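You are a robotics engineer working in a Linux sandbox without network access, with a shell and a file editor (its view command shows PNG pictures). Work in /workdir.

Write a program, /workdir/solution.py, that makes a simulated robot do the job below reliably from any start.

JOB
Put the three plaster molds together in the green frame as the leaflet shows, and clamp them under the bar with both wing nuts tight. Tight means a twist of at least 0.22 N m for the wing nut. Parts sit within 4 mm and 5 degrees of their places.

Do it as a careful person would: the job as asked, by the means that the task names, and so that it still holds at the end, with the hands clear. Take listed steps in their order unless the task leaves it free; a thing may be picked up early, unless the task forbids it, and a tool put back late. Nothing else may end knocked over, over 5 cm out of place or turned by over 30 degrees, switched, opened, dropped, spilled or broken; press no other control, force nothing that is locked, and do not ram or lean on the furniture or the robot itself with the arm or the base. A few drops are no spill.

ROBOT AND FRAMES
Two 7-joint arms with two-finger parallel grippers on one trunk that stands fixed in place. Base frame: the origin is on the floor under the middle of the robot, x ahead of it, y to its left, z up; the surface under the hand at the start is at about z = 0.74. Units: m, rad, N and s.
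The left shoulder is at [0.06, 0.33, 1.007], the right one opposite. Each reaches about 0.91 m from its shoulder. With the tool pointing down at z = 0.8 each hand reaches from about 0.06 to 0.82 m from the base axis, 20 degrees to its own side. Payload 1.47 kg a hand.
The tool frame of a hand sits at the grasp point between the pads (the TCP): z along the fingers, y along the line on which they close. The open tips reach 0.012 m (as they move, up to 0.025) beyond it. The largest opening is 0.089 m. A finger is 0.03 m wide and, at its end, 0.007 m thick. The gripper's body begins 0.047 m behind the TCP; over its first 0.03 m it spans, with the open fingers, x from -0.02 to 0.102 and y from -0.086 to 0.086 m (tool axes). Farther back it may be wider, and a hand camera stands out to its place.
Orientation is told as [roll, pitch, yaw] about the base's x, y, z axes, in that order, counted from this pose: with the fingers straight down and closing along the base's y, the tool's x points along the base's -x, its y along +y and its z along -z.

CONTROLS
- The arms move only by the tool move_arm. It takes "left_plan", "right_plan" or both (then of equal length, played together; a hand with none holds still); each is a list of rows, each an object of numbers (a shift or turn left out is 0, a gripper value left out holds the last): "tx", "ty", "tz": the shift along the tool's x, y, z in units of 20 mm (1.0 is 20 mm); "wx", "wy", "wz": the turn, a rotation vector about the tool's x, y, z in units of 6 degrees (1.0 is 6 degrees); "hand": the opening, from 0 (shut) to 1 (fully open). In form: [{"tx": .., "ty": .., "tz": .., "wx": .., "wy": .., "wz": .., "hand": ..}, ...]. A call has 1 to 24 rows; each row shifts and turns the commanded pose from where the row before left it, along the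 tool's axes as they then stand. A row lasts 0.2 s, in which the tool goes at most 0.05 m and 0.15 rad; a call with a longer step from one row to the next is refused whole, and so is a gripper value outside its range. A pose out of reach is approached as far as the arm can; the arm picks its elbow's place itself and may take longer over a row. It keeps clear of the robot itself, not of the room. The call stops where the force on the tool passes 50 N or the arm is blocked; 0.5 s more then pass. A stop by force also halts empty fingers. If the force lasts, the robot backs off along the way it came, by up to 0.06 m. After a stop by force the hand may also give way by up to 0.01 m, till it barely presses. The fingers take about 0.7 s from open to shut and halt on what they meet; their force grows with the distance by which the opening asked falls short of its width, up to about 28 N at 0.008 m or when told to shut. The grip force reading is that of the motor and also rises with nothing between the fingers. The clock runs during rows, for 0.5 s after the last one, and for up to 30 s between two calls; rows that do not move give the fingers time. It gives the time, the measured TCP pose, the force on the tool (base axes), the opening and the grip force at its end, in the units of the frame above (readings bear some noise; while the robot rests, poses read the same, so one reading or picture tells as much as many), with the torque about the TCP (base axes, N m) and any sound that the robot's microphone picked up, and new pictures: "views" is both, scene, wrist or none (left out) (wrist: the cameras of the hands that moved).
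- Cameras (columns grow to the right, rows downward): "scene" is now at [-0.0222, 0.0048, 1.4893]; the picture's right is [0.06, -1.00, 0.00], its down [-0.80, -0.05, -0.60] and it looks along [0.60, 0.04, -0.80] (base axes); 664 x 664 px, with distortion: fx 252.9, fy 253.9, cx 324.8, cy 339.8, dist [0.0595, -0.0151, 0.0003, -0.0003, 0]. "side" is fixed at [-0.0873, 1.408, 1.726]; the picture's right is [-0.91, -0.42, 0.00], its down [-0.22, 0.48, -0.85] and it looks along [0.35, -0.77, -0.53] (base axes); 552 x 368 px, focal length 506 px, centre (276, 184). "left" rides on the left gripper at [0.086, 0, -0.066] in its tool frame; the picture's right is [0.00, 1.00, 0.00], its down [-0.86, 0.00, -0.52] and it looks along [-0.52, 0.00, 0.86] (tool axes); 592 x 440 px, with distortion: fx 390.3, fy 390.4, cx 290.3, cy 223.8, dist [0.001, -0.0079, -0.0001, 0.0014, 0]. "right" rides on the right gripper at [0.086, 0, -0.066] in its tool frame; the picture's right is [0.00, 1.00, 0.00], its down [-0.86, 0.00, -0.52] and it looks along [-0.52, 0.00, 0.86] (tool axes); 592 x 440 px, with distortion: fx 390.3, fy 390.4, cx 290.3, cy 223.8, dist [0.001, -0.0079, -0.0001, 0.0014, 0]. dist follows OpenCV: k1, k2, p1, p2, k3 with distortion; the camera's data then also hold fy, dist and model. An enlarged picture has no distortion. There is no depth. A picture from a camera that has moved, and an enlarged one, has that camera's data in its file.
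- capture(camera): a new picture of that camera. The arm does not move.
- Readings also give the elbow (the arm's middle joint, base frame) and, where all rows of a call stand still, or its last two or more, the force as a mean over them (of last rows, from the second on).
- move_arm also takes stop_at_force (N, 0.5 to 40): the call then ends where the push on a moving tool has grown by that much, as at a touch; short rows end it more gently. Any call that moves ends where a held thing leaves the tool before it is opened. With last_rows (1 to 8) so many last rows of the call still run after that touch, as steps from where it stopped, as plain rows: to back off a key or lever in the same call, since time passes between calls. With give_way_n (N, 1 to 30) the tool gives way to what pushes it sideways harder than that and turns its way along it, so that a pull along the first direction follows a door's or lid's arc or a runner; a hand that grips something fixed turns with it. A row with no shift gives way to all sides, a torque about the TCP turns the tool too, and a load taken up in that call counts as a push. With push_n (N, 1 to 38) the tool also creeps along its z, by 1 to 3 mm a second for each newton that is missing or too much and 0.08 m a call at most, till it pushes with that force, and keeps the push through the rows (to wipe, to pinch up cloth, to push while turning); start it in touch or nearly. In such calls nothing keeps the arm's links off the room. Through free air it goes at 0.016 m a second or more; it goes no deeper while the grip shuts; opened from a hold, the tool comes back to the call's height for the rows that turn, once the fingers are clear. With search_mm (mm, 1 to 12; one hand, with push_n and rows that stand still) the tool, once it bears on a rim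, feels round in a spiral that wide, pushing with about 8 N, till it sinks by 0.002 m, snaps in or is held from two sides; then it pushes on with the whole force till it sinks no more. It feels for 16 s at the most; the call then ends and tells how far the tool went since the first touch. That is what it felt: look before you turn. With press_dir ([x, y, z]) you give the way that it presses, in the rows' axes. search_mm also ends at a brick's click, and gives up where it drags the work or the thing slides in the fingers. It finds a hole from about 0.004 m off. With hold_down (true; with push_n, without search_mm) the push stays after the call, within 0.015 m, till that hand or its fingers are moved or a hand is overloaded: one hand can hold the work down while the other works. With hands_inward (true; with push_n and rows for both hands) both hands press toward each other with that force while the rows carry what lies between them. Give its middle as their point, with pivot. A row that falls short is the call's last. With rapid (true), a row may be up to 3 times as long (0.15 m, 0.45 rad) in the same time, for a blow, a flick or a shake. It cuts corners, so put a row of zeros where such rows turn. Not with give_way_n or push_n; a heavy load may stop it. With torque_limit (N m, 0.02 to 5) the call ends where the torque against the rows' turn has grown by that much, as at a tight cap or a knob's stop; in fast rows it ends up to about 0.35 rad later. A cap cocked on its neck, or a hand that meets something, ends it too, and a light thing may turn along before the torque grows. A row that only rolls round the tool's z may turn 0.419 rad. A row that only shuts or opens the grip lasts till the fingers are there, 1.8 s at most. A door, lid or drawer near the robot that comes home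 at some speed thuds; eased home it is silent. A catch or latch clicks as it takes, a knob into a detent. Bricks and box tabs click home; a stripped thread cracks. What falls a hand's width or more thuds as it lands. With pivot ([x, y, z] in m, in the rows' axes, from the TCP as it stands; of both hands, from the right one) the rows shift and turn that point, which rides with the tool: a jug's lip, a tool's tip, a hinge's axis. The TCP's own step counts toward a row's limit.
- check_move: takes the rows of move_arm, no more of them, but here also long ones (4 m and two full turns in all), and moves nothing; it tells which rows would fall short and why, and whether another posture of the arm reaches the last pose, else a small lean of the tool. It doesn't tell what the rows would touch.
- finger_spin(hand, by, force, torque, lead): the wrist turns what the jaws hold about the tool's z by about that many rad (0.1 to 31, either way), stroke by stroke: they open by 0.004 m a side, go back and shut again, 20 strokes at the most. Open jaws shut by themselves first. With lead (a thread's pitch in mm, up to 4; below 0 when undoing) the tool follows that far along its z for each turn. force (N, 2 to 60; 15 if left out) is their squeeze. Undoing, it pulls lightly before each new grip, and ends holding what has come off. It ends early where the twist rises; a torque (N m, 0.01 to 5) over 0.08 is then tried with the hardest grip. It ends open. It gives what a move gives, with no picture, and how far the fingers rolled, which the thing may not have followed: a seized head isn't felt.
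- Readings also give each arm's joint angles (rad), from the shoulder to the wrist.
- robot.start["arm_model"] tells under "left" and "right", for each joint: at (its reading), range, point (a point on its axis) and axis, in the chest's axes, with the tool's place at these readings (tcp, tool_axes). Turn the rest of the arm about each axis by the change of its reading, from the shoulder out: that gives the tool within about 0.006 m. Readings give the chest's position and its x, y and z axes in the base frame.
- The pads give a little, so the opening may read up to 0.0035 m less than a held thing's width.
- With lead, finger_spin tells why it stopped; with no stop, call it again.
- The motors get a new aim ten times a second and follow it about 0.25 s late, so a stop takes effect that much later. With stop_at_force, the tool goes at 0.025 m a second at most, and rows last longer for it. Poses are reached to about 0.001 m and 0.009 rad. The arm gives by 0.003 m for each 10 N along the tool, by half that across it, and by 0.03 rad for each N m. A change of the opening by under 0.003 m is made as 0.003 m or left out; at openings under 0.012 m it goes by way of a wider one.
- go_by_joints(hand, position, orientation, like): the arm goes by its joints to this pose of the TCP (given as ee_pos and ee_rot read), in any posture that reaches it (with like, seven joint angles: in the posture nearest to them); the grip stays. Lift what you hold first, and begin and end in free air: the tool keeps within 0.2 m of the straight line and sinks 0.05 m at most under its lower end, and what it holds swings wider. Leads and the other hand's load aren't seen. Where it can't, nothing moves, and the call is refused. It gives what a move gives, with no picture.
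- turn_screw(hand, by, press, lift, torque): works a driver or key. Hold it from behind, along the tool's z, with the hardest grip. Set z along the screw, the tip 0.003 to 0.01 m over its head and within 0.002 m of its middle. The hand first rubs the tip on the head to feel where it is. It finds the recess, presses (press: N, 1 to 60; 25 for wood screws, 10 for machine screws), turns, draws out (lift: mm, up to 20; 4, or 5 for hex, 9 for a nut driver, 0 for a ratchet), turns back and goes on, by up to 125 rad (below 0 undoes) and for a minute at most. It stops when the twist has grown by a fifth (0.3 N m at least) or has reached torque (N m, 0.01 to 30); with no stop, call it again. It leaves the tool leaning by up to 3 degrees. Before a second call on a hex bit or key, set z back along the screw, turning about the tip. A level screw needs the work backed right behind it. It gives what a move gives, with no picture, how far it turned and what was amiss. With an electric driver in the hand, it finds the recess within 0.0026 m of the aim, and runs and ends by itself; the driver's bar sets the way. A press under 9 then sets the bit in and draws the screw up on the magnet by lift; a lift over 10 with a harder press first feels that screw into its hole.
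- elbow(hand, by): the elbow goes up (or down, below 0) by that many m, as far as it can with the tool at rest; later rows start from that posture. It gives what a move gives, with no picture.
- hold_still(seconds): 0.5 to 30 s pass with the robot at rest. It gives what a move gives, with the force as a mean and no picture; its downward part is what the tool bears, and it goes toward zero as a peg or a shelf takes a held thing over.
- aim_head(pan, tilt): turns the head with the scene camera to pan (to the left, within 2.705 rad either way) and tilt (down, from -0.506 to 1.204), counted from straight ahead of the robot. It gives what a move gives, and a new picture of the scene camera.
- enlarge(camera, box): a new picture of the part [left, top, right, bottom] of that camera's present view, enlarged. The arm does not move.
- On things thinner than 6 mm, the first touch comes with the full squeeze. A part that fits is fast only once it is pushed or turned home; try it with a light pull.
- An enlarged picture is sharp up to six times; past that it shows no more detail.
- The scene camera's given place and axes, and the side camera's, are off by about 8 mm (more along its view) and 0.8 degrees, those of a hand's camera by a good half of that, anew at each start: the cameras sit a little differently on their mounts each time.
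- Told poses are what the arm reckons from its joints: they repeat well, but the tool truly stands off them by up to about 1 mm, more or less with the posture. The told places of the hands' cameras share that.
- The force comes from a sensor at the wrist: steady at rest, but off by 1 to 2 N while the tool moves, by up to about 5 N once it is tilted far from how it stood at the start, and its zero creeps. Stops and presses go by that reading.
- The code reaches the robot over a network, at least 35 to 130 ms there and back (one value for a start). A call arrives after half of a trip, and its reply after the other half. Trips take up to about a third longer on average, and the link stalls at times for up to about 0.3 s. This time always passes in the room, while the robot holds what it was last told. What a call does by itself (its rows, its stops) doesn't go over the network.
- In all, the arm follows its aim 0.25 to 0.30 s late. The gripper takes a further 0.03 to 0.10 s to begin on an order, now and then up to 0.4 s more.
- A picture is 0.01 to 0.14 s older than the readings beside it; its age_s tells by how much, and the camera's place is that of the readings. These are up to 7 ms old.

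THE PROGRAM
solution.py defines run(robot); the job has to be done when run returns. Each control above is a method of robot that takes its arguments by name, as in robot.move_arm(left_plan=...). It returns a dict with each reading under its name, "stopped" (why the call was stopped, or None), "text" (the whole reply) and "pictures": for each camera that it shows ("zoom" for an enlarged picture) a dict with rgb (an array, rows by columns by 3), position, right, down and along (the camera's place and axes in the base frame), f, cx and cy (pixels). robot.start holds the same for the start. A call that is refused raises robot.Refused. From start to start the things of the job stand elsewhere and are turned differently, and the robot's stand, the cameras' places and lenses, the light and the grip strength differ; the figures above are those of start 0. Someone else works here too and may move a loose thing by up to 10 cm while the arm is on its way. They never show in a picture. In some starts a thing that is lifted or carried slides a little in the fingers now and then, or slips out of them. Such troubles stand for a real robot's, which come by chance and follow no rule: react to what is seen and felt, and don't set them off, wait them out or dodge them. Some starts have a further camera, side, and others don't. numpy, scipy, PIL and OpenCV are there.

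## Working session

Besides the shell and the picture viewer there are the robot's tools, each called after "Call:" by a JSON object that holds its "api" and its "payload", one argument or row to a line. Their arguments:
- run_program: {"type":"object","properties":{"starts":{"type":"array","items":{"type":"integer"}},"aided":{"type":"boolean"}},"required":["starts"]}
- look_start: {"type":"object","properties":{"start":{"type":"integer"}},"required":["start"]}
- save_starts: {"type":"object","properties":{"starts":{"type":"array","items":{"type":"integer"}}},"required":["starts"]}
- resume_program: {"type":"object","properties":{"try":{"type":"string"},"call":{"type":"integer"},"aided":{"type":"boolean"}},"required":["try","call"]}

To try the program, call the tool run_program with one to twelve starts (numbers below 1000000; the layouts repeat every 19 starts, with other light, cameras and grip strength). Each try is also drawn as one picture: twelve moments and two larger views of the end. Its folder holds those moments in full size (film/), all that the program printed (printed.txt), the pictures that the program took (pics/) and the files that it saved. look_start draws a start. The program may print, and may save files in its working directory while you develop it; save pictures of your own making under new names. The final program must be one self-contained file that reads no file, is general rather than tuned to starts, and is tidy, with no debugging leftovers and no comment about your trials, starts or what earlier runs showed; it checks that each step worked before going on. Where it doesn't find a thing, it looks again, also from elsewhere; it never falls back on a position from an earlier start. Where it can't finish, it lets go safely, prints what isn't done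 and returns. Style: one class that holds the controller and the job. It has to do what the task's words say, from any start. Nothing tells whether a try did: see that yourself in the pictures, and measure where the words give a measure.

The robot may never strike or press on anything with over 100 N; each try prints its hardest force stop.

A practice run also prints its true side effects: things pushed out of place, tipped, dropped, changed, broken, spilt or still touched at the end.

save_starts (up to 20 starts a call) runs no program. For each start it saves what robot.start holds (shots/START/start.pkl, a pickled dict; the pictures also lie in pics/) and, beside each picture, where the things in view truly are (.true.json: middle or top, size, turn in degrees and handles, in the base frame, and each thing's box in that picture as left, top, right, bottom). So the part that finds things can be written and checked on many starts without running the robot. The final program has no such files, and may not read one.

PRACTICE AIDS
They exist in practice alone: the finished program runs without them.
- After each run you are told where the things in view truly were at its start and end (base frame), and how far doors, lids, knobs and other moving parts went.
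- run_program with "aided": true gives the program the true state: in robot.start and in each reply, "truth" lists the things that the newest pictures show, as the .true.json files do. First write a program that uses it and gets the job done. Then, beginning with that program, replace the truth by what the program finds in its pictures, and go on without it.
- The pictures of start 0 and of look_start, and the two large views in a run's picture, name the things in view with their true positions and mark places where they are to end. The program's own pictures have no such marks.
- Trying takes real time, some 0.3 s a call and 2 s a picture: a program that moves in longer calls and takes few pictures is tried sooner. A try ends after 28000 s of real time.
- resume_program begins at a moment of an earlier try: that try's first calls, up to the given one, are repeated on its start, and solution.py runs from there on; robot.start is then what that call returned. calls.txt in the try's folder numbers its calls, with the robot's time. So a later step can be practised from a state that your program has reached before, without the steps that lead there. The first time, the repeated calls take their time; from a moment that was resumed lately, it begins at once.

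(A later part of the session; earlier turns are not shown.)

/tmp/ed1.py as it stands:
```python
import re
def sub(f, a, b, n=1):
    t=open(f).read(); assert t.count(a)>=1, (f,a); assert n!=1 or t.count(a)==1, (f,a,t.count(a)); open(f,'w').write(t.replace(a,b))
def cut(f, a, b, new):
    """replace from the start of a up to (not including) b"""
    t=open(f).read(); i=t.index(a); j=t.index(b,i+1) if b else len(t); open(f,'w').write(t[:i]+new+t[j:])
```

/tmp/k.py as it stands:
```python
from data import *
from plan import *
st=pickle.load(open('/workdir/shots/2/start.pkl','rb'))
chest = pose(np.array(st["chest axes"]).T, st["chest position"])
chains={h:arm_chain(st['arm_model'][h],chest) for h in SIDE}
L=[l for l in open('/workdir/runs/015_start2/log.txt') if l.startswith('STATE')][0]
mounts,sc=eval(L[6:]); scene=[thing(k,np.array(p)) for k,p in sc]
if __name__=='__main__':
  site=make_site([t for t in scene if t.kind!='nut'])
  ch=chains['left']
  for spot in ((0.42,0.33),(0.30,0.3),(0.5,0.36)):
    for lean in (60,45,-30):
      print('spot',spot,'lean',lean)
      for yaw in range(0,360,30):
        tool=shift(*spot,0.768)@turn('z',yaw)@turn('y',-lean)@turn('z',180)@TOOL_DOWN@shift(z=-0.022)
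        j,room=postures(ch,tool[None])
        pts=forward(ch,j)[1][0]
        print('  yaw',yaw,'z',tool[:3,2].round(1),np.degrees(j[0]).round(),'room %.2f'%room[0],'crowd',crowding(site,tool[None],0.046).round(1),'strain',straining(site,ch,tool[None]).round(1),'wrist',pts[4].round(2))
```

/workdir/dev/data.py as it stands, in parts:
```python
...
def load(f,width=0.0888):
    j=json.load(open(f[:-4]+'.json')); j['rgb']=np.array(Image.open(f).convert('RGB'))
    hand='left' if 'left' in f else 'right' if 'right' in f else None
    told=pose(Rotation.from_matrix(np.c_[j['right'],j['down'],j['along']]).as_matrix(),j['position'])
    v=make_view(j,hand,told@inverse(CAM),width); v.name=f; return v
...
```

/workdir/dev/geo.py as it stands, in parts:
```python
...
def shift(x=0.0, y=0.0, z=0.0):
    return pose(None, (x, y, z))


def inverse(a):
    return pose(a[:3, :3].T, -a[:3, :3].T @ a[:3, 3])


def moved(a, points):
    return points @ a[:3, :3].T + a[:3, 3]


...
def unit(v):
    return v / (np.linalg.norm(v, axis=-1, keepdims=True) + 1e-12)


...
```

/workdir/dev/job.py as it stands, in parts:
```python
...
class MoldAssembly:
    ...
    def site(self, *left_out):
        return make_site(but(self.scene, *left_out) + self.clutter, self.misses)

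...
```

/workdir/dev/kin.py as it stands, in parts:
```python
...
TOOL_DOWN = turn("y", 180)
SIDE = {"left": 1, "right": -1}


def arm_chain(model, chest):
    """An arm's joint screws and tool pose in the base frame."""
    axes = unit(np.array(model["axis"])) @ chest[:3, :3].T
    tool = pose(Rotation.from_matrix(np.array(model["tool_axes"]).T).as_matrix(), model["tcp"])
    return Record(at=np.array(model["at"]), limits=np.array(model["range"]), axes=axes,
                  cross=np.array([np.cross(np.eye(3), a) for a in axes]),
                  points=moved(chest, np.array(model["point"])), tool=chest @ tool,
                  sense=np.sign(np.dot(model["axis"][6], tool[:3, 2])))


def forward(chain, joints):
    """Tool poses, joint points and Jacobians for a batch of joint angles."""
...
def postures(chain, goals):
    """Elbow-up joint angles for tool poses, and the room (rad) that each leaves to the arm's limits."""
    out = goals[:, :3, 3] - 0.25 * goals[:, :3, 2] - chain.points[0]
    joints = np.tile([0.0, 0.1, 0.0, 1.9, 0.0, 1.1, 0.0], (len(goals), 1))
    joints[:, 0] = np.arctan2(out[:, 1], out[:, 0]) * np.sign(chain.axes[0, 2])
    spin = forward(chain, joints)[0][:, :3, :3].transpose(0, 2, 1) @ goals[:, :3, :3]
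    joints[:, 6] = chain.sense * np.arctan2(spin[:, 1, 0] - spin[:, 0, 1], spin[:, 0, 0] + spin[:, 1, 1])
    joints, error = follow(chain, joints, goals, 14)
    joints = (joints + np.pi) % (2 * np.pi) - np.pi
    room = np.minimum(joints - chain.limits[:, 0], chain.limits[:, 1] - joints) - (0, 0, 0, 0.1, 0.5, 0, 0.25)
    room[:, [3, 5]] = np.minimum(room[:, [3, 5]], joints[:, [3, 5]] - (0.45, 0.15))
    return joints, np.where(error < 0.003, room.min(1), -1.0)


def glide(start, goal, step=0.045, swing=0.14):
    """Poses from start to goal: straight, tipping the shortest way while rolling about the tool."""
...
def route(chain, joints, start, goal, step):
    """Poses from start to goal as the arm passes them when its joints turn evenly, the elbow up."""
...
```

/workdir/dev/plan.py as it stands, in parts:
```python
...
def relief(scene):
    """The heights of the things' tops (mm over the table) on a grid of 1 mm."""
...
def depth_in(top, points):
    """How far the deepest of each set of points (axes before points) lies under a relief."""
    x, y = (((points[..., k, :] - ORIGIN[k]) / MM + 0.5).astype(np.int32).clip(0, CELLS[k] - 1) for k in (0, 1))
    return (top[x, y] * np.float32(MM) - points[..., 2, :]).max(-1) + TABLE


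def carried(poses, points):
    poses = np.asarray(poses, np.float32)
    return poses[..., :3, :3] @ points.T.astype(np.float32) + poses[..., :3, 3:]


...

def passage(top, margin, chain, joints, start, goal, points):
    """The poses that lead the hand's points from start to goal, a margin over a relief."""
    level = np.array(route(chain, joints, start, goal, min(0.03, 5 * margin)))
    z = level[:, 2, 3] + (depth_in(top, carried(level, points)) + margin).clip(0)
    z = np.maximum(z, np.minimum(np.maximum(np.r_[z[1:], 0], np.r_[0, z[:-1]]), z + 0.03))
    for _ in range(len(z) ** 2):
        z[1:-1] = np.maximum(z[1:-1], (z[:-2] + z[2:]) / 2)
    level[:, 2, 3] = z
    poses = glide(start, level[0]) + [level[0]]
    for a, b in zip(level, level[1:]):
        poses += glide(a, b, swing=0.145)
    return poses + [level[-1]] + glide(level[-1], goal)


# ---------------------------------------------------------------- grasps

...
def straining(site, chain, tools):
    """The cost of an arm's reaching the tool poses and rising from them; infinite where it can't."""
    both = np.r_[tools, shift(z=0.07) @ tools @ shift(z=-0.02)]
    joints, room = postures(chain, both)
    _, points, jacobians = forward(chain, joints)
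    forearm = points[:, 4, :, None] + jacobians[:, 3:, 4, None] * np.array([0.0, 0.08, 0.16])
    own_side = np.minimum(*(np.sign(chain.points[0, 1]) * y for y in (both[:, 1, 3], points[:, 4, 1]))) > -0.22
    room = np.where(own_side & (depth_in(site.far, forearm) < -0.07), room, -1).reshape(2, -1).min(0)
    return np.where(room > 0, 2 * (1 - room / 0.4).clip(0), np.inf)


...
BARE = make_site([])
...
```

```bash
cd /workdir/dev && sed -n 255,283p job.py; cat x_reach.py; ./py -c "
import pickle
d=pickle.load(open('/workdir/runs/020_start3/reach.pkl','rb'))
print(type(d),len(d)); print(d[0])
"
```

```text
        if not (self.travel(hand, self.above(hand, self.aims[hand] @ shift(z=-0.03), 0.01))
                and self.glance(hand, item)):
            self.look_for(item.pose[:3, 3])
        self.take_stock()

    # ------------------------------------------------------------ keeping stock

    def parts(self):
        return [item for item in self.scene if item.kind in GRASPS]

    def forget(self, item):
        LOG("  forget", show(item))  #DBG
        self.scene = but(self.scene, item)
        self.frame.riders = but(self.frame.riders, item)

    def misfit(self, item, slot):
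        """How far a part is off a slot: sideways (m), in height (m) and in angle (degrees)."""
        offset = inverse(self.frame.pose @ slot) @ item.pose
        return np.hypot(*offset[:2, 3]), abs(offset[2, 3]), min(apart(offset, s)[1] for s in KINDS[item.kind].spins)

    def take_stock(self):
        """Notes which parts sit in their slots, and so ride with the frame. Nuts are noted when screwed on."""
        for item in self.parts():
            if item.kind != "nut":
                item.slot = next((slot for kind, places in STEPS.values() for slot in places if kind == item.kind
                                  and (np.array(self.misfit(item, slot)) < (0.004, 0.003, 4.0)).all()), None)
        self.frame.riders = [item for item in self.parts() if item.slot is not None]

    def is_fast(self, item):
def run(robot):
    import pickle
    m = MoldAssembly(robot)
    for hand in SIDE:
        m.drive(hand, glide(m.aims[hand], shift(z=1.12 - m.aims[hand][2, 3]) @ m.aims[hand]))
        m.busy = hand
        m.park()
    rng = np.random.default_rng(1)
    out = []
    hand = "left"; ch = m.chains[hand]
    while len(out) < 420:
        near = len(out) < 340
        p = (rng.uniform(0.22, 0.42), rng.uniform(-0.22, 0.45), rng.uniform(0.78, 0.9)) if near else (rng.uniform(0.42, 0.7), rng.uniform(-0.22, 0.5), rng.uniform(0.78, 0.95))
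        goal = shift(*p) @ turn("z", rng.uniform(0, 360)) @ turn("y", rng.uniform(-68, 68)) @ TOOL_DOWN
        j, room = postures(ch, goal[None])
        pts = forward(ch, j)[1][0]
        if room[0] <= 0 or (near and pts[5, 0] > 0.27) or (not near and j[0, 3] > 1.1):
            continue
        way = route(ch, m.joints(hand), m.aims[hand], shift(z=0.1) @ goal, 0.03)
        way = [way[int(k)] for k in np.linspace(0, len(way) - 1, 15)[1:]] + [shift(z=0.05) @ goal, goal]
        try:
            text = robot.check_move(left_plan=rows_of(m.aims[hand], way))["text"]
        except robot.Refused as e:
            text = "refused " + str(e)
        out.append((goal, j[0], room[0], pts, text))
    pickle.dump((out, vars(ch)), open("reach.pkl", "wb"))
<class 'tuple'> 2
[(array([[-0.24361939, -0.95754061,  0.1541609 ,  0.31069958],
       [-0.80914575,  0.28829844,  0.51202263, -0.13019206],
       [-0.5347268 ,  0.        , -0.845025  ,  0.82837356],
       [ 0.        ,  0.        ,  0.        ,  1.        ]]), array([ 1.24169145,  0.69792769, -0.03109316,  1.462187  , -0.31191387,
        1.45277837, -0.53807115]), np.float64(1.0121869982790959), array([[ 0.0601    ,  0.33      ,  1.0069    ],
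       [ 0.0601    ,  0.33      ,  1.0069    ],
       [ 0.12098048,  0.15182318,  1.23143344],
       [ 0.13550818,  0.11431296,  1.19762901],
       [ 0.25119804, -0.19239312,  1.07179721],
       [ 0.25119804, -0.19239312,  1.07179721],
       [ 0.28751522, -0.20679422,  0.9549919 ]]), 'every row is in reach'), (array([[ 0.86451941, -0.46672493,  0.18647796,  0.25010497],
       [-0.45623202, -0.88440254, -0.09840984,  0.1030823 ],
       [ 0.2108519 ,  0.        , -0.97751802,  0.8873659 ],
       [ 0.        ,  0.        ,  0.        ,  1.        ]]), array([ 9.23009686e-01, -6.71568136e-01, -1.83956581e-03,  2.91950543e+00,
       -1.39499663e-01,  7.05416399e-01,  5.33632218e-01]), np.float64(0.13954457489279645), array([[ 0.0601    ,  0.33      ,  1.0069    ],
       [ 0.0601    ,  0.33      ,  1.0069    ],
       [-0.04993518,  0.47541148,  1.23628274],
       [-0.02501737,  0.44262869,  1.26892017],
       [ 0.16560631,  0.1912884 ,  1.11472199],
       [ 0.16560631,  0.1912884 ,  1.11472199],
       [ 0.22218451,  0.11770652,  1.03376259]]), 'every row is in reach'), (array([[ 0.64184623, -0.70645339, -0.29825663,  0.23254358],
       [-0.6406617 , -0.70775957,  0.2977062 ,  0.33307683],
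       [-0.42140953,  0.        , -0.90687044,  0.79974087],
       [ 0.        ,  0.        ,  0.        ,  1.        ]]), array([ 2.33757437e-01, -4.01345354e-01,  1.10957421e-03,  2.96132560e+00,
       -2.68563235e-01,  9.75932521e-01, -3.54284660e-01]), np.float64(0.0977244001626679), array([[ 0.0601    ,  0.33      ,  1.0069    ],
       [ 0.0601    ,  0.33      ,  1.0069    ],
       [-0.05128653,  0.35652756,  1.27663693],
       [-0.00422226,  0.3452529 ,  1.29709777],
       [ 0.24175727,  0.28658955,  1.0535016 ],
       [ 0.24175727,  0.28658955,  1.0535016 ],
       [ 0.27720552,  0.28842706,  0.93556155]]), 'every row is in reach'), (array([[-0.84468915, -0.03658884,  0.53400515,  0.35826741],
       [-0.03092691,  0.9993304 ,  0.01955172, -0.10035684],
       [-0.53436296,  0.        , -0.84525513,  0.82755074],
       [ 0.        ,  0.        ,  0.        ,  1.        ]]), array([ 1.24176808,  0.29706507, -0.15130032,  2.18870942, -0.90410227,
        0.60415898, -1.25529322]), np.float64(0.4541589815695882), array([[ 0.0601    ,  0.33      ,  1.0069    ],
       [ 0.0601    ,  0.33      ,  1.0069    ],
       [ 0.08782586,  0.248858  ,  1.28710695],
       [ 0.11135572,  0.20442944,  1.27183414],
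       [ 0.24378523, -0.03216915,  1.04874236],
       [ 0.24378523, -0.03216915,  1.04874236],
       [ 0.27825593, -0.10318811,  0.95420195]]), 'every row is in reach'), (array([[ 0.62876272, -0.68260142,  0.3724416 ,  0.30423776],
       [-0.58730115, -0.73079088, -0.34788224, -0.14903277],
       [ 0.50964184,  0.        , -0.86038666,  0.85597919],
       [ 0.        ,  0.        ,  0.        ,  1.        ]]), array([ 1.2639762 ,  0.19436845, -0.20443508,  2.32899752, -0.83762152,
        0.16585633,  1.12081307]), np.float64(0.0158563302083036), array([[ 0.0601    ,  0.33      ,  1.0069    ],
       [ 0.0601    ,  0.33      ,  1.0069    ],
       [ 0.07720268,  0.27607659,  1.29442121],
       [ 0.10260715,  0.23118471,  1.28441407],
       [ 0.23823068,  0.00618907,  1.05145565],
       [ 0.23823068,  0.00618907,  1.05145565],
       [ 0.24838901, -0.09694244,  0.98489356]]), 'every row is in reach'), (array([[ 0.49984689,  0.73808619,  0.45319076,  0.3507732 ],
       [ 0.5468009 , -0.67470644,  0.49576204,  0.06892192],
       [ 0.67168583,  0.        , -0.74083611,  0.88407846],
       [ 0.        ,  0.        ,  0.        ,  1.        ]]), array([ 1.14209442,  0.04659713, -0.05445797,  2.33182657, -0.74827626,
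        1.18266263,  2.36207653]), np.float64(0.4422534652746508), array([[ 0.0601    ,  0.33      ,  1.0069    ],
       [ 0.0601    ,  0.33      ,  1.0069    ],
       [ 0.06577532,  0.31761745,  1.29961683],
       [ 0.09015401,  0.27113988,  1.29710193],
       [ 0.22660389,  0.01216802,  1.10319108],
       [ 0.22660389,  0.01216802,  1.10319108],
       [ 0.28292402, -0.00536926,  0.99506941]]), 'every row is in reach'), (array([[-0.81968418,  0.02424324,  0.57230246,  0.28835894],
       [ 0.01987764,  0.99970609, -0.01387855,  0.14425842],
       [-0.57247072,  0.        , -0.81992516,  0.80355563],
       [ 0.        ,  0.        ,  0.        ,  1.        ]]), array([ 0.49007196, -0.36517092,  0.28521079,  3.01508991, -1.5194934 ,
        0.3038436 , -0.94000844]), np.float64(0.04396009103651641), array([[ 0.0601    ,  0.33      ,  1.0069    ],
       [ 0.0601    ,  0.33      ,  1.0069    ],
       [-0.03224878,  0.37927291,  1.28060159],
       [ 0.002363  ,  0.34404378,  1.29853878],
       [ 0.18541512,  0.20817676,  1.03148357],
       [ 0.18541512,  0.20817676,  1.03148357],
       [ 0.2026517 ,  0.14638702,  0.92634205]]), 'every row is in reach'), (array([[ 0.50634345,  0.86069164, -0.0531622 ,  0.24573464],
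       [ 0.85598663, -0.50912661, -0.08987207,  0.0320798 ],
       [-0.10441843,  0.        , -0.99453345,  0.83051057],
       [ 0.        ,  0.        ,  0.        ,  1.        ]]), array([ 9.76660668e-01, -1.76765502e-01,  1.01583497e-03,  2.68812116e+00,
        1.70129467e-01,  5.91977467e-01,  1.87483516e+00]), np.float64(0.37092883652852315), array([[0.0601    , 0.33      , 1.0069    ],
       [0.0601    , 0.33      , 1.0069    ],
       [0.03124686, 0.37272716, 1.29536242],
       [0.06015825, 0.32982187, 1.30453184],
       [0.20803741, 0.11062035, 1.07351484],
       [0.20803741, 0.11062035, 1.07351484],
       [0.25375417, 0.0455091 , 0.9794919 ]]), 'every row is in reach'), (array([[-0.67203012, -0.74046061, -0.00967521,  0.23541676],
       [-0.74038388,  0.67209976, -0.0106593 ,  0.10726098],
       [ 0.01439549,  0.        , -0.99989638,  0.80553972],
       [ 0.        ,  0.        ,  0.        ,  1.        ]]), array([ 8.98703353e-01, -3.11906339e-01, -9.07506391e-04,  2.89657646e+00,
        2.64289088e-02,  5.54821990e-01, -1.43244142e+00]), np.float64(0.1624735413083008), array([[0.0601    , 0.33      , 1.0069    ],
       [0.0601    , 0.33      , 1.0069    ],
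       [0.00409946, 0.40039303, 1.28578607],
       [0.03528053, 0.36126831, 1.30184244],
       [0.18909522, 0.1682787 , 1.05207763],
       [0.18909522, 0.1682787 , 1.05207763],
       [0.23682821, 0.10888935, 0.95530844]]), 'every row is in reach'), (array([[ 0.34641392,  0.93791449,  0.01771476,  0.29801491],
       [ 0.93669054, -0.34686656,  0.04790007,  0.43304418],
       [ 0.05107083,  0.        , -0.99869503,  0.85503138],
       [ 0.        ,  0.        ,  0.        ,  1.        ]]), array([-3.82929729e-01, -6.24412693e-01, -6.01274653e-04,  2.94398942e+00,
       -5.37939081e-02,  7.88416653e-01,  8.70433559e-01]), np.float64(0.11506057576828707), array([[ 0.0601    ,  0.33      ,  1.0069    ],
       [ 0.0601    ,  0.33      ,  1.0069    ],
       [-0.09882777,  0.26598279,  1.24462346],
       [-0.05925645,  0.28194763,  1.27528361],
       [ 0.22230283,  0.39552668,  1.09890169],
       [ 0.22230283,  0.39552668,  1.09890169],
       [ 0.29548572,  0.42587106,  1.00459743]]), 'every row is in reach'), (array([[-0.85925463,  0.17750679,  0.47976329,  0.32076059],
       [ 0.15498476,  0.98411958, -0.08653546, -0.20879571],
       [-0.48750507,  0.        , -0.87312015,  0.83922859],
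       [ 0.        ,  0.        ,  0.        ,  1.        ]]), array([ 1.35478759,  0.45790546, -0.1458126 ,  1.91751108, -0.68113696,
        0.61811406, -1.55458261]), np.float64(0.4681140625749419), array([[ 0.0601    ,  0.33      ,  1.0069    ],
       [ 0.0601    ,  0.33      ,  1.0069    ],
       [ 0.08788182,  0.20349882,  1.26975795],
       [ 0.10531881,  0.1596165 ,  1.24671226],
       [ 0.21694781, -0.11275456,  1.05529809],
       [ 0.21694781, -0.11275456,  1.05529809],
       [ 0.24888836, -0.19572138,  0.97005656]]), 'every row is in reach'), (array([[-0.56467285,  0.81253113, -0.14469878,  0.28070179],
       [ 0.78709943,  0.5829178 ,  0.20169613,  0.44934734],
       [ 0.24823187,  0.        , -0.96870064,  0.81145762],
       [ 0.        ,  0.        ,  0.        ,  1.        ]]), array([-0.34885638, -0.40573809,  0.00602661,  2.93672699, -0.36866198,
        0.71529565,  2.14193313]), np.float64(0.12232300585077657), array([[ 0.0601    ,  0.33      ,  1.0069    ],
       [ 0.0601    ,  0.33      ,  1.0069    ],
       [-0.04861893,  0.29046071,  1.27613135],
       [-0.00311297,  0.30666724,  1.29680419],
       [ 0.24134538,  0.3947174 ,  1.06063964],
       [ 0.24134538,  0.3947174 ,  1.06063964],
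       [ 0.30245981,  0.41918046,  0.95654163]]), 'every row is in reach'), (array([[-0.54990149, -0.7186538 ,  0.4256114 ,  0.30936259],
       [-0.56831602,  0.69536804,  0.43986383,  0.02914256],
       [-0.61206638,  0.        , -0.79080639,  0.83724888],
       [ 0.        ,  0.        ,  0.        ,  1.        ]]), array([ 1.24226646,  0.15396515, -0.06348545,  2.31889571, -0.67927133,
        1.0781166 , -0.70611734]), np.float64(0.7401542896429812), array([[ 0.0601    ,  0.33      ,  1.0069    ],
       [ 0.0601    ,  0.33      ,  1.0069    ],
       [ 0.07460636,  0.2874965 ,  1.29647158],
       [ 0.09446981,  0.23953351,  1.28835954],
       [ 0.20067252, -0.01216909,  1.06778485],
       [ 0.20067252, -0.01216909,  1.06778485],
       [ 0.24554947, -0.03667766,  0.95573486]]), 'every row is in reach'), (array([[ 0.51666592,  0.61358495,  0.59713469,  0.33241032],
       [ 0.40147784, -0.78962871,  0.4640065 ,  0.03980531],
       [ 0.7562221 ,  0.        , -0.65431501,  0.87499874],
       [ 0.        ,  0.        ,  0.        ,  1.        ]]), array([ 1.2850323 ,  0.11083629, -0.06349411,  2.33255925, -0.87145008,
        1.2070622 ,  2.42526741]), np.float64(0.37906259144149423), array([[ 0.0601    ,  0.33      ,  1.0069    ],
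       [ 0.0601    ,  0.33      ,  1.0069    ],
       [ 0.0692439 ,  0.2989337 ,  1.29813865],
       [ 0.08712409,  0.24987616,  1.29226785],
       [ 0.1841233 , -0.01230426,  1.07980846],
       [ 0.1841233 , -0.01230426,  1.07980846],
       [ 0.2429913 , -0.02973105,  0.97303452]]), 'every row is in reach'), (array([[-0.68692997, -0.28494206,  0.66853216,  0.36347435],
       [-0.20420042,  0.95854474,  0.19873139, -0.03487028],
       [-0.69744491,  0.        , -0.7166384 ,  0.79609608],
       [ 0.        ,  0.        ,  0.        ,  1.        ]]), array([ 1.27216819,  0.33823366, -0.13844587,  2.27120966, -1.1459764 ,
        0.8055691 , -0.76496707]), np.float64(0.6555691008756254), array([[ 0.0601    ,  0.33      ,  1.0069    ],
       [ 0.0601    ,  0.33      ,  1.0069    ],
       [ 0.08871908,  0.23710039,  1.28334039],
       [ 0.11007855,  0.19233366,  1.2660048 ],
       [ 0.22117131, -0.02218261,  1.01119588],
       [ 0.22117131, -0.02218261,  1.01119588],
       [ 0.26329584, -0.06454543,  0.90348922]]), 'every row is in reach'), (array([[ 0.05326869,  0.99838176,  0.01990729,  0.27286795],
       [ 0.93520859, -0.05686698,  0.34950112, -0.02682025],
       [ 0.35006761,  0.        , -0.93672444,  0.79172588],
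       [ 0.        ,  0.        ,  0.        ,  1.        ]]), array([ 1.13954097,  0.32791165, -0.02561379,  2.14174608, -0.19667605,
        0.99544794,  2.7621076 ]), np.float64(0.04222240334843175), array([[ 0.0601    ,  0.33      ,  1.0069    ],
       [ 0.0601    ,  0.33      ,  1.0069    ],
       [ 0.09955758,  0.24429753,  1.28432903],
       [ 0.12154997,  0.19970296,  1.26734464],
       [ 0.24367852, -0.04540381,  1.04758637],
       [ 0.24367852, -0.04540381,  1.04758637],
       [ 0.26993371, -0.07914392,  0.93207845]]), 'every row is in reach'), (array([[-0.20494225, -0.97786836,  0.04209685,  0.29713157],
       [-0.95786963,  0.20922111,  0.19675443, -0.20671112],
       [-0.20120748,  0.        , -0.97954865,  0.78982296],
< truncated lines 220-4104 >
...1.0069    ],
       [0.25700101, 0.20093533, 1.18137344],
       [0.28513975, 0.18705905, 1.13922524],
       [0.5858291 , 0.0068188 , 1.15886639],
       [0.5858291 , 0.0068188 , 1.15886639],
       [0.61315559, 0.04930086, 1.04653497]]), 'left hand would fall short: row 14 (row 14: the arm is stretched; short by 0.016 m and 0.087 rad; another posture of the arm reaches the last pose)'), (array([[-0.55636469, -0.17897366, -0.811435  ,  0.53002068],
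       [-0.10120876,  0.98385387, -0.14760881,  0.18590746],
       [ 0.82475155,  0.        , -0.56549525,  0.94350603],
       [ 0.        ,  0.        ,  0.        ,  1.        ]]), array([ 0.09887168,  1.06568871,  0.09379736,  0.62715276,  0.30929435,
        2.3545333 , -2.66368848]), np.float64(0.14064152011519715), array([[0.0601    , 0.33      , 1.0069    ],
       [0.0601    , 0.33      , 1.0069    ],
       [0.31527731, 0.30471986, 1.14872431],
       [0.33991858, 0.29732051, 1.10291091],
       [0.68599988, 0.2500213 , 1.13864497],
       [0.68599988, 0.2500213 , 1.13864497],
       [0.65115059, 0.20813711, 1.0281866 ]]), 'left hand would fall short: row 14, 15 (row 14: the arm is stretched; short by 0.024 m and 0.192 rad; another posture of the arm reaches the last pose)'), (array([[ 0.79569244,  0.45272152, -0.40238884,  0.55318833],
       [ 0.40399966, -0.89165197, -0.20430627, -0.10396466],
       [-0.45128464,  0.        , -0.89238006,  0.91085058],
       [ 0.        ,  0.        ,  0.        ,  1.        ]]), array([0.5357625 , 1.08718022, 0.10957142, 0.5643838 , 0.31316654,
       1.7200361 , 1.07931574]), np.float64(0.11438379748301236), array([[ 0.0601    ,  0.33      ,  1.0069    ],
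       [ 0.0601    ,  0.33      ,  1.0069    ],
       [ 0.28318219,  0.19759717,  1.14318099],
       [ 0.30107187,  0.18028305,  1.09691015],
       [ 0.5931371 , -0.0080331 ,  1.14712306],
       [ 0.5931371 , -0.0080331 ,  1.14712306],
       [ 0.61300374, -0.07310663,  1.04445582]]), 'left hand would fall short: row 14, 15 (row 14: the arm is stretched; short by 0.034 m and 0.035 rad; another posture of the arm reaches the last pose)'), (array([[ 0.47283868,  0.02254714, -0.88086049,  0.52283452],
       [ 0.01066387, -0.99974578, -0.01986593,  0.36615157],
       [-0.88108448,  0.        , -0.47295892,  0.83279243],
       [ 0.        ,  0.        ,  0.        ,  1.        ]]), array([-0.05268196,  1.26015623, -0.01252967,  0.61880822, -0.03381504,
        2.33994566, -0.04999301]), np.float64(0.16880822155387393), array([[0.0601    , 0.33      , 1.0069    ],
       [0.0601    , 0.33      , 1.0069    ],
       [0.33871089, 0.34472509, 1.09649811],
       [0.35464636, 0.34621425, 1.0464516 ],
       [0.70389921, 0.36637525, 1.01641177],
       [0.70389921, 0.36637525, 1.01641177],
       [0.65432862, 0.36903616, 0.90369316]]), 'left hand would fall short: row 14 (row 14: the arm is stretched; short by 0.005 m and 0.017 rad; another posture of the arm reaches the last pose)'), (array([[-0.23028692, -0.81795452, -0.52717961,  0.54583552],
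       [-0.32742887,  0.57528289, -0.74955982,  0.40792044],
       [ 0.91638326,  0.        , -0.40030204,  0.88870892],
       [ 0.        ,  0.        ,  0.        ,  1.        ]]), array([-0.48310565,  1.05034816,  0.08990151,  0.92605808,  0.53534147,
        2.16600748, -2.51851645]), np.float64(0.28581355301422473), array([[0.0601    , 0.33      , 1.0069    ],
       [0.0601    , 0.33      , 1.0069    ],
       [0.28521202, 0.44812181, 1.15264119],
       [0.31039732, 0.45599528, 1.10720421],
       [0.62519089, 0.59813477, 1.04405533],
       [0.62519089, 0.59813477, 1.04405533],
       [0.62458737, 0.52016446, 0.94871344]]), 'every row is in reach'), (array([[ 8.77423484e-01,  2.97693542e-01, -3.76173609e-01,
         5.81421069e-01],
       [ 2.73608298e-01, -9.54661487e-01, -1.17302788e-01,
        -9.28216547e-04],
       [-3.94038739e-01,  0.00000000e+00, -9.19093832e-01,
         8.18838073e-01],
       [ 0.00000000e+00,  0.00000000e+00,  0.00000000e+00,
         1.00000000e+00]]), array([0.43658541, 0.93992631, 0.04359131, 1.0513662 , 0.24431606,
       1.451659  , 0.70373696]), np.float64(0.6013662016811339), array([[0.0601    , 0.33      , 1.0069    ],
       [0.0601    , 0.33      , 1.0069    ],
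       [0.27453104, 0.22997686, 1.1797681 ],
       [0.3015654 , 0.21482525, 1.13733719],
       [0.6086487 , 0.05912616, 1.0684601 ],
       [0.6086487 , 0.05912616, 1.0684601 ],
       [0.63765605, 0.01664747, 0.95654967]]), 'every row is in reach'), (array([[-0.28540957, -0.73548257,  0.61449717,  0.59630289],
       [-0.30981585,  0.67754365,  0.66704478, -0.09662823],
       [-0.90694846,  0.        , -0.4212416 ,  0.79682093],
       [ 0.        ,  0.        ,  0.        ,  1.        ]]), array([ 1.07199089,  1.34376991, -0.21935206,  0.71789376, -0.87031093,
        1.51208099, -1.07420968]), np.float64(0.2678937635203266), array([[ 0.0601    ,  0.33      ,  1.0069    ],
       [ 0.0601    ,  0.33      ,  1.0069    ],
       [ 0.19671038,  0.07929622,  1.07288407],
       [ 0.21223031,  0.07468474,  1.02289731],
       [ 0.40568785, -0.20442643,  0.93369225],
       [ 0.40568785, -0.20442643,  0.93369225],
       [ 0.5040452 , -0.19626144,  0.86001067]]), 'every row is in reach'), (array([[ 0.26366893,  0.76931802, -0.58191794,  0.52195213],
       [ 0.31750829, -0.63886602, -0.70074153,  0.43784302],
       [-0.91086068,  0.        , -0.41271397,  0.81408411],
       [ 0.        ,  0.        ,  0.        ,  1.        ]]), array([-0.49613662,  1.16618481,  0.07432397,  0.90623757,  0.40371385,
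        2.1211336 ,  0.46284526]), np.float64(0.4562375665515523), array([[0.0601    , 0.33      , 1.0069    ],
       [0.0601    , 0.33      , 1.0069    ],
       [0.2969684 , 0.45825358, 1.12228223],
       [0.31691281, 0.46460148, 1.07408747],
       [0.62135884, 0.61070879, 0.97790182],
       [0.62135884, 0.61070879, 0.97790182],
       [0.60899969, 0.54268651, 0.87597032]]), 'every row is in reach'), (array([[ 0.34577974,  0.86552467, -0.36235814,  0.62446209],
       [ 0.59752651, -0.5008663 , -0.62617491,  0.43659258],
       [-0.72346281,  0.        , -0.69036336,  0.89317783],
       [ 0.        ,  0.        ,  0.        ,  1.        ]]), array([-0.45104224,  1.19611585,  0.17642846,  0.49815944,  0.37915956,
        2.06966113,  0.79101607]), np.float64(0.04815944040665804), array([[0.0601    , 0.33      , 1.0069    ],
       [0.0601    , 0.33      , 1.0069    ],
       [0.30550815, 0.44889818, 1.11416949],
       [0.32651013, 0.44881233, 1.06600602],
       [0.64777727, 0.58582386, 1.10208476],
       [0.64777727, 0.58582386, 1.10208476],
       [0.67792879, 0.52998603, 0.99652515]]), 'left hand would fall short: row 14 (row 14: the arm is stretched; short by 0.021 m and 0.07 rad; another posture of the arm reaches the last pose)'), (array([[-0.82375658, -0.32950917, -0.4613554 ,  0.52773201],
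       [-0.28749104,  0.94415237, -0.16101303, -0.07877695],
       [ 0.48864507,  0.        , -0.87248266,  0.91376655],
       [ 0.        ,  0.        ,  0.        ,  1.        ]]), array([ 0.52988672,  0.92297892,  0.06697808,  0.84249217,  0.34701426,
        1.69528672, -2.23909873]), np.float64(0.3924921711555906), array([[ 0.0601    ,  0.33      ,  1.0069    ],
       [ 0.0601    ,  0.33      ,  1.0069    ],
       [ 0.26172243,  0.21193189,  1.18375304],
       [ 0.28718866,  0.19292847,  1.14190628],
       [ 0.58292255,  0.00391692,  1.15203068],
       [ 0.58292255,  0.00391692,  1.15203068],
       [ 0.59664075, -0.05448283,  1.04446168]]), 'left hand would fall short: row 14 (row 14: the arm is stretched; short by 0.016 m and 0.07 rad; another posture of the arm reaches the last pose)'), (array([[-0.01709995,  0.9991347 , -0.03791351,  0.61435202],
       [ 0.41078592,  0.04159137,  0.91078268,  0.12698799],
       [ 0.91157146,  0.        , -0.41114168,  0.9264012 ],
       [ 0.        ,  0.        ,  0.        ,  1.        ]]), array([ 0.76090836,  1.27966702, -0.29110775,  0.47539335, -0.67948925,
        2.08251148,  2.04967871]), np.float64(0.025393346685116558), array([[ 0.0601    ,  0.33      ,  1.0069    ],
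       [ 0.0601    ,  0.33      ,  1.0069    ],
       [ 0.26340517,  0.13646318,  1.0910379 ],
       [ 0.28421131,  0.13746174,  1.04279976],
       [ 0.55496457, -0.08545343,  1.05976765],
       [ 0.55496457, -0.08545343,  1.05976765],
       [ 0.6192862 , -0.00877698,  0.98798144]]), 'left hand would fall short: row 14, 15 (row 14: the arm is stretched; short by 0.014 m and 0.052 rad; another posture of the arm reaches the last pose)'), (array([[ 0.71570511, -0.33822088, -0.61104241,  0.57799147],
       [-0.25722555, -0.94106675,  0.21960961,  0.48619336],
       [-0.64930826,  0.        , -0.76052534,  0.93252711],
       [ 0.        ,  0.        ,  0.        ,  1.        ]]), array([-0.1091079 ,  0.9088378 , -0.05728284,  0.83763038, -0.30436033,
        2.01505399, -0.54717074]), np.float64(0.38763037848876464), array([[0.0601    , 0.33      , 1.0069    ],
       [0.0601    , 0.33      , 1.0069    ],
       [0.28984681, 0.35519753, 1.1870393 ],
       [0.32151644, 0.36168366, 1.14561739],
       [0.66869591, 0.41142475, 1.16231028],
       [0.66869591, 0.41142475, 1.16231028],
       [0.66929246, 0.45320609, 1.04644927]]), 'left hand would fall short: row 14 (row 14: the arm is stretched; short by 0.014 m and 0.035 rad; another posture of the arm reaches the last pose)'), (array([[ 0.51531962,  0.26866235, -0.81379742,  0.4828832 ],
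       [ 0.14373134, -0.96323442, -0.22698184,  0.43927591],
       [-0.84485916,  0.        , -0.53498879,  0.92718195],
       [ 0.        ,  0.        ,  0.        ,  1.        ]]), array([-2.60821645e-01,  8.52308992e-01,  1.59049170e-03,  1.04601191e+00,
        1.24685029e-02,  2.24950484e+00,  1.54807263e-02]), np.float64(0.5960119081225088), array([[0.0601    , 0.33      , 1.0069    ],
       [0.0601    , 0.33      , 1.0069    ],
       [0.27320976, 0.38690979, 1.19980979],
       [0.30659849, 0.39572546, 1.1602082 ],
       [0.644071  , 0.48541006, 1.12339253],
       [0.644071  , 0.48541006, 1.12339253],
       [0.60466826, 0.47317795, 1.0073425 ]]), 'every row is in reach'), (array([[ 0.80137874,  0.49401289, -0.33725861,  0.62040895],
       [ 0.45533308, -0.86945458, -0.191626  , -0.02058362],
       [-0.38789676,  0.        , -0.92170283,  0.85562643],
       [ 0.        ,  0.        ,  0.        ,  1.        ]]), array([0.41219208, 1.11518716, 0.0792532 , 0.64703574, 0.25514673,
       1.60991669, 0.95255942]), np.float64(0.19703574012451747), array([[0.0601    , 0.33      , 1.0069    ],
       [0.0601    , 0.33      , 1.0069    ],
       [0.3012042 , 0.22461513, 1.13586307],
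       [0.32059156, 0.21158736, 1.08879698],
       [0.63739743, 0.06061515, 1.10010357],
       [0.63739743, 0.06061515, 1.10010357],
       [0.67059694, 0.00823473, 0.99368978]]), 'left hand would fall short: row 14, 15 (row 14: the arm is stretched; short by 0.02 m and 0.017 rad; another posture of the arm reaches the last pose)'), (array([[ 0.40513108,  0.17880107, -0.89660414,  0.50597914],
       [ 0.07362431, -0.98388525, -0.16293951,  0.18520534],
       [-0.91128934,  0.        , -0.4117666 ,  0.94033683],
       [ 0.        ,  0.        ,  0.        ,  1.        ]]), array([0.07892458, 1.12082663, 0.11389662, 0.6333908 , 0.37793807,
       2.45802038, 0.52438964]), np.float64(0.18339079538460296), array([[0.0601    , 0.33      , 1.0069    ],
       [0.0601    , 0.33      , 1.0069    ],
       [0.32313395, 0.30922963, 1.13437712],
       [0.34523235, 0.30148182, 1.08734052],
       [0.69334852, 0.25800119, 1.10186572],
       [0.69334852, 0.25800119, 1.10186572],
       [0.63989946, 0.20959629, 1.00201596]]), 'left hand would fall short: row 14 (row 14: the arm is stretched; short by 0.018 m and 0.052 rad; another posture of the arm reaches the last pose)'), (array([[ 0.81009463, -0.30134355, -0.50293017,  0.54164989],
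       [-0.25601761, -0.95351563,  0.15894313,  0.0372829 ],
       [-0.52744827,  0.        , -0.84958715,  0.79894157],
       [ 0.        ,  0.        ,  0.        ,  1.        ]]), array([0.49134594, 1.0442064 , 0.01734902, 0.92309646, 0.08996997,
       1.72014585, 0.18671723]), np.float64(0.4730964640416328), array([[0.0601    , 0.33      , 1.0069    ],
       [0.0601    , 0.33      , 1.0069    ],
       [0.28346765, 0.21050798, 1.1541998 ],
       [0.30625878, 0.19726729, 1.10874588],
       [0.60931584, 0.03068366, 1.04797808],
       [0.60931584, 0.03068366, 1.04797808],
       [0.61680089, 0.01350269, 0.92624642]]), 'every row is in reach'), (array([[-0.33996199, -0.91473789, -0.2183585 ,  0.68748135],
       [-0.76965188,  0.40404776, -0.49434947,  0.19883599],
       [ 0.54042745,  0.        , -0.84139062,  0.84258741],
       [ 0.        ,  0.        ,  0.        ,  1.        ]]), array([-0.02062588,  0.91858135,  0.07733487,  1.0837277 ,  0.47168227,
        1.39345818, -2.09813887]), np.float64(0.6337277021191927), array([[0.0601    , 0.33      , 1.0069    ],
       [0.0601    , 0.33      , 1.0069    ],
       [0.29291849, 0.33483311, 1.18477881],
       [0.3247344 , 0.33141999, 1.14310258],
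       [0.66808198, 0.31795195, 1.07087058],
       [0.66808198, 0.31795195, 1.07087058],
       [0.71999097, 0.27291816, 0.96865891]]), 'every row is in reach'), (array([[-0.214218  ,  0.92219246, -0.32198091,  0.64352329],
       [ 0.51082043,  0.38673125,  0.76778996,  0.27957216],
       [ 0.8325702 ,  0.        , -0.55391955,  0.79117081],
       [ 0.        ,  0.        ,  0.        ,  1.        ]]), array([ 0.42228682,  1.34058404, -0.16915118,  0.60903293, -0.54484146,
        1.88481032,  2.30924113]), np.float64(0.15903292545952813), array([[0.0601    , 0.33      , 1.0069    ],
       [0.0601    , 0.33      , 1.0069    ],
       [0.32034815, 0.21310319, 1.07379332],
       [0.33468629, 0.2163466 , 1.02334822],
       [0.65981419, 0.09474196, 0.97052236],
       [0.65981419, 0.09474196, 0.97052236],
       [0.69138793, 0.16474813, 0.8742309 ]]), 'every row is in reach'), (array([[ 0.18352383,  0.98193237,  0.04612838,  0.6751014 ],
       [ 0.95231147, -0.18923219,  0.23936174,  0.01944117],
       [ 0.24376601,  0.        , -0.96983407,  0.82179836],
       [ 0.        ,  0.        ,  0.        ,  1.        ]]), array([ 0.56597389,  1.07252565, -0.0513091 ,  0.81412027, -0.19106806,
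        1.34494186,  1.97125547]), np.float64(0.3641202725172505), array([[ 0.0601    ,  0.33      ,  1.0069    ],
       [ 0.0601    ,  0.33      ,  1.0069    ],
       [ 0.27737168,  0.19200471,  1.14696784],
       [ 0.29992621,  0.18085686,  1.10083944],
       [ 0.6003077 ,  0.00196989,  1.06833065],
       [ 0.6003077 ,  0.00196989,  1.06833065],
       [ 0.66804854, -0.01630148,  0.96710246]]), 'left hand would fall short: row 14 (row 14: the arm is stretched; short by 0.004 m and 0.017 rad; another posture of the arm reaches the last pose)')]
```

```bash
cd /workdir/dev && cat > /tmp/e2.py <<'EOF'
exec(open('/tmp/ed1.py').read())
K,P,J='/workdir/dev/kin.py','/workdir/dev/plan.py','/workdir/dev/job.py'
# ---- kin
sub(K,'''SIDE = {"left": 1, "right": -1}
''','''SIDE = {"left": 1, "right": -1}
REACH = 0.704
''')
sub(K,'''                  points=moved(chest, np.array(model["point"])), tool=chest @ tool,
''','''                  points=moved(chest, np.array(model["point"])), tool=chest @ tool,
                  wrist=moved(inverse(tool), np.array(model["point"][4])),
''')
sub(K,'''joints[:, [3, 5]] - (0.45, 0.15))
    return joints, np.where(error < 0.003, room.min(1), -1.0)
''','''joints[:, [3, 5]] - (0.85, 0.15))
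    return joints, np.where(error < 0.003, room.min(1), -1.0)


def within_reach(chain, tools):
    """The tool poses, drawn level towards the shoulder where they would stretch the arm."""
    tools = np.array(tools)
    for _ in range(4):
        inward = chain.points[0] - tools[..., :3, 3]
        x, y, z = np.einsum("...ji,...j->i...", tools[..., :3, :3], inward)
        stretch = np.hypot(np.hypot(x, y) - np.hypot(*chain.wrist[:2]), z - chain.wrist[2])
        tools[..., :3, 3] += np.maximum(stretch - REACH, 0)[..., None] * unit(inward * (1, 1, 0))
    return tools
''')
# ---- plan
cut(P,'''    level = np.array(route(chain, joints, start, goal, min(0.03, 5 * margin)))''','''    poses = glide(start, level[0])''',
'''    level = np.array(route(chain, joints, start, goal, min(0.03, 5 * margin)))
    for _ in range(2):
        z = level[:, 2, 3] + (depth_in(top, carried(level, points)) + margin).clip(0)
        z = np.maximum(z, np.minimum(np.maximum(np.r_[z[1:], 0], np.r_[0, z[:-1]]), z + 0.03)) if _ == 0 else z
        for _ in range(len(z) ** 2):
            z[1:-1] = np.maximum(z[1:-1], (z[:-2] + z[2:]) / 2)
        level[:, 2, 3] = z
        level = within_reach(chain, level)
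''')
cut(P,'''def passage(''','''# ---------------------------------------------------------------- grasps''',
'''def arched(top, margin, poses, points):
    """The poses, raised to a smooth arch that keeps the points a margin over a relief."""
    z = poses[:, 2, 3] + (depth_in(top, carried(poses, points)) + margin).clip(0)
    z = np.maximum(z, np.minimum(np.maximum(np.r_[z[1:], 0], np.r_[0, z[:-1]]), z + 0.03))
    for _ in range(len(z) ** 2):
        z[1:-1] = np.maximum(z[1:-1], (z[:-2] + z[2:]) / 2)
    return np.array([shift(z=height - place[2, 3]) @ place for height, place in zip(z, poses)])


def passage(top, margin, chain, joints, start, goal, points):
    """The poses that lead the hand's points from start to goal, a margin over a relief."""
    level = np.array(route(chain, joints, start, goal, min(0.03, 5 * margin)))
    for _ in range(3):
        level[:, :2, 3] = within_reach(chain, arched(top, margin, level, points))[:, :2, 3]
    marks = [start, *arched(top, margin, level, points), goal]
    return [step for a, b in zip(marks, marks[1:]) for step in glide(a, b, swing=0.145)]


''')
sub(P,'''    own_side = np.minimum(*(np.sign(chain.points[0, 1]) * y for y in (both[:, 1, 3], points[:, 4, 1]))) > -0.22
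    room = np.where(own_side & (depth_in(site.far, forearm) < -0.07), room, -1).reshape(2, -1).min(0)
''','''    tool_out, wrist_out = np.sign(chain.points[0, 1]) * np.array([both[:, 1, 3], points[:, 4, 1]])
    own_side = np.minimum(tool_out, wrist_out) > -0.22
    off_trunk = points[:, 4, 0] > np.interp(wrist_out, (-0.1, 0.05, 0.2, 0.3), (0.23, 0.16, 0.14, 0.1))
    room = np.where(own_side & off_trunk & (depth_in(site.far, forearm) < -0.07), room, -1).reshape(2, -1).min(0)
''')
EOF
python /tmp/e2.py && cat > /tmp/t9.py <<'EOF'
exec(open('/tmp/k.py').read().split("if __name__")[0])
out,_=pickle.load(open('/workdir/runs/020_start3/reach.pkl','rb'))
ch=chains['left']
print(ch.wrist)
for j4 in (0.45,0.6,0.8,0.85,0.9,1.0):
    p=forward(ch,np.array([[0,0.5,0,j4,0,1.5,0]]))[1][0]; print(j4,np.linalg.norm(p[4]-p[0]).round(4))
G=np.array([o[0] for o in out]); bad=np.array(['every row' not in o[4] for o in out])
s=straining(BARE,ch,G)
print('accepted',np.isfinite(s).sum(),'bad accepted',(bad&np.isfinite(s)).sum(),'bad',bad.sum())
for o,b,x in zip(out,bad,s):
    if b and np.isfinite(x): print(o[0][:3,3].round(2),o[3][4].round(2),round(float(x),1),o[4][:130])
W=within_reach(ch,shift(z=0.1)@G); mv=np.linalg.norm((W-shift(z=0.1)@G)[:,:3,3],axis=1)
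st=np.array(['row 14' in o[4] and 'stretched' in o[4] for o in out])
print('stretched moved',mv[st].min(),mv[st].max(),st.sum(),'others',mv[~st].max(), (mv[~st]>0).sum())
j,room=postures(ch,W[mv>0]); print(j[:,3].min(),j[:,3].max(),(room<-0.5).sum())
EOF
./py /tmp/t9.py
```

```text
[ 0.05  0.05 -0.25]
0.45 0.6486
0.6 0.6456
0.8 0.636
0.85 0.6326
0.9 0.6288
1.0 0.62
accepted 254 bad accepted 0 bad 50
stretched moved 0.0 0.0 31 others 0.0 0Traceback (most recent call last):
  File "/tmp/t9.py", line 15, in <module>
    j,room=postures(ch,W[mv>0]); print(j[:,3].min(),j[:,3].max(),(room<-0.5).sum())
                                       ~~~~~~~~~~^^
    return umr_minimum(a, axis, None, out, keepdims, initial, where)
ValueError: zero-size array to reduction operation minimum which has no identity
```

```bash
cd /workdir/dev && sed -i 's/^REACH = 0.704/REACH = 0.633/' kin.py && ./py /tmp/t9.py
```

```text
[ 0.05  0.05 -0.25]
0.45 0.6486
0.6 0.6456
0.8 0.636
0.85 0.6326
0.9 0.6288
1.0 0.62
accepted 254 bad accepted 0 bad 50
stretched moved 0.019902768543031586 0.048769576567274826 31 others 0.019385253795246787 35
0.7876307969690957 0.847143219812728 0
```

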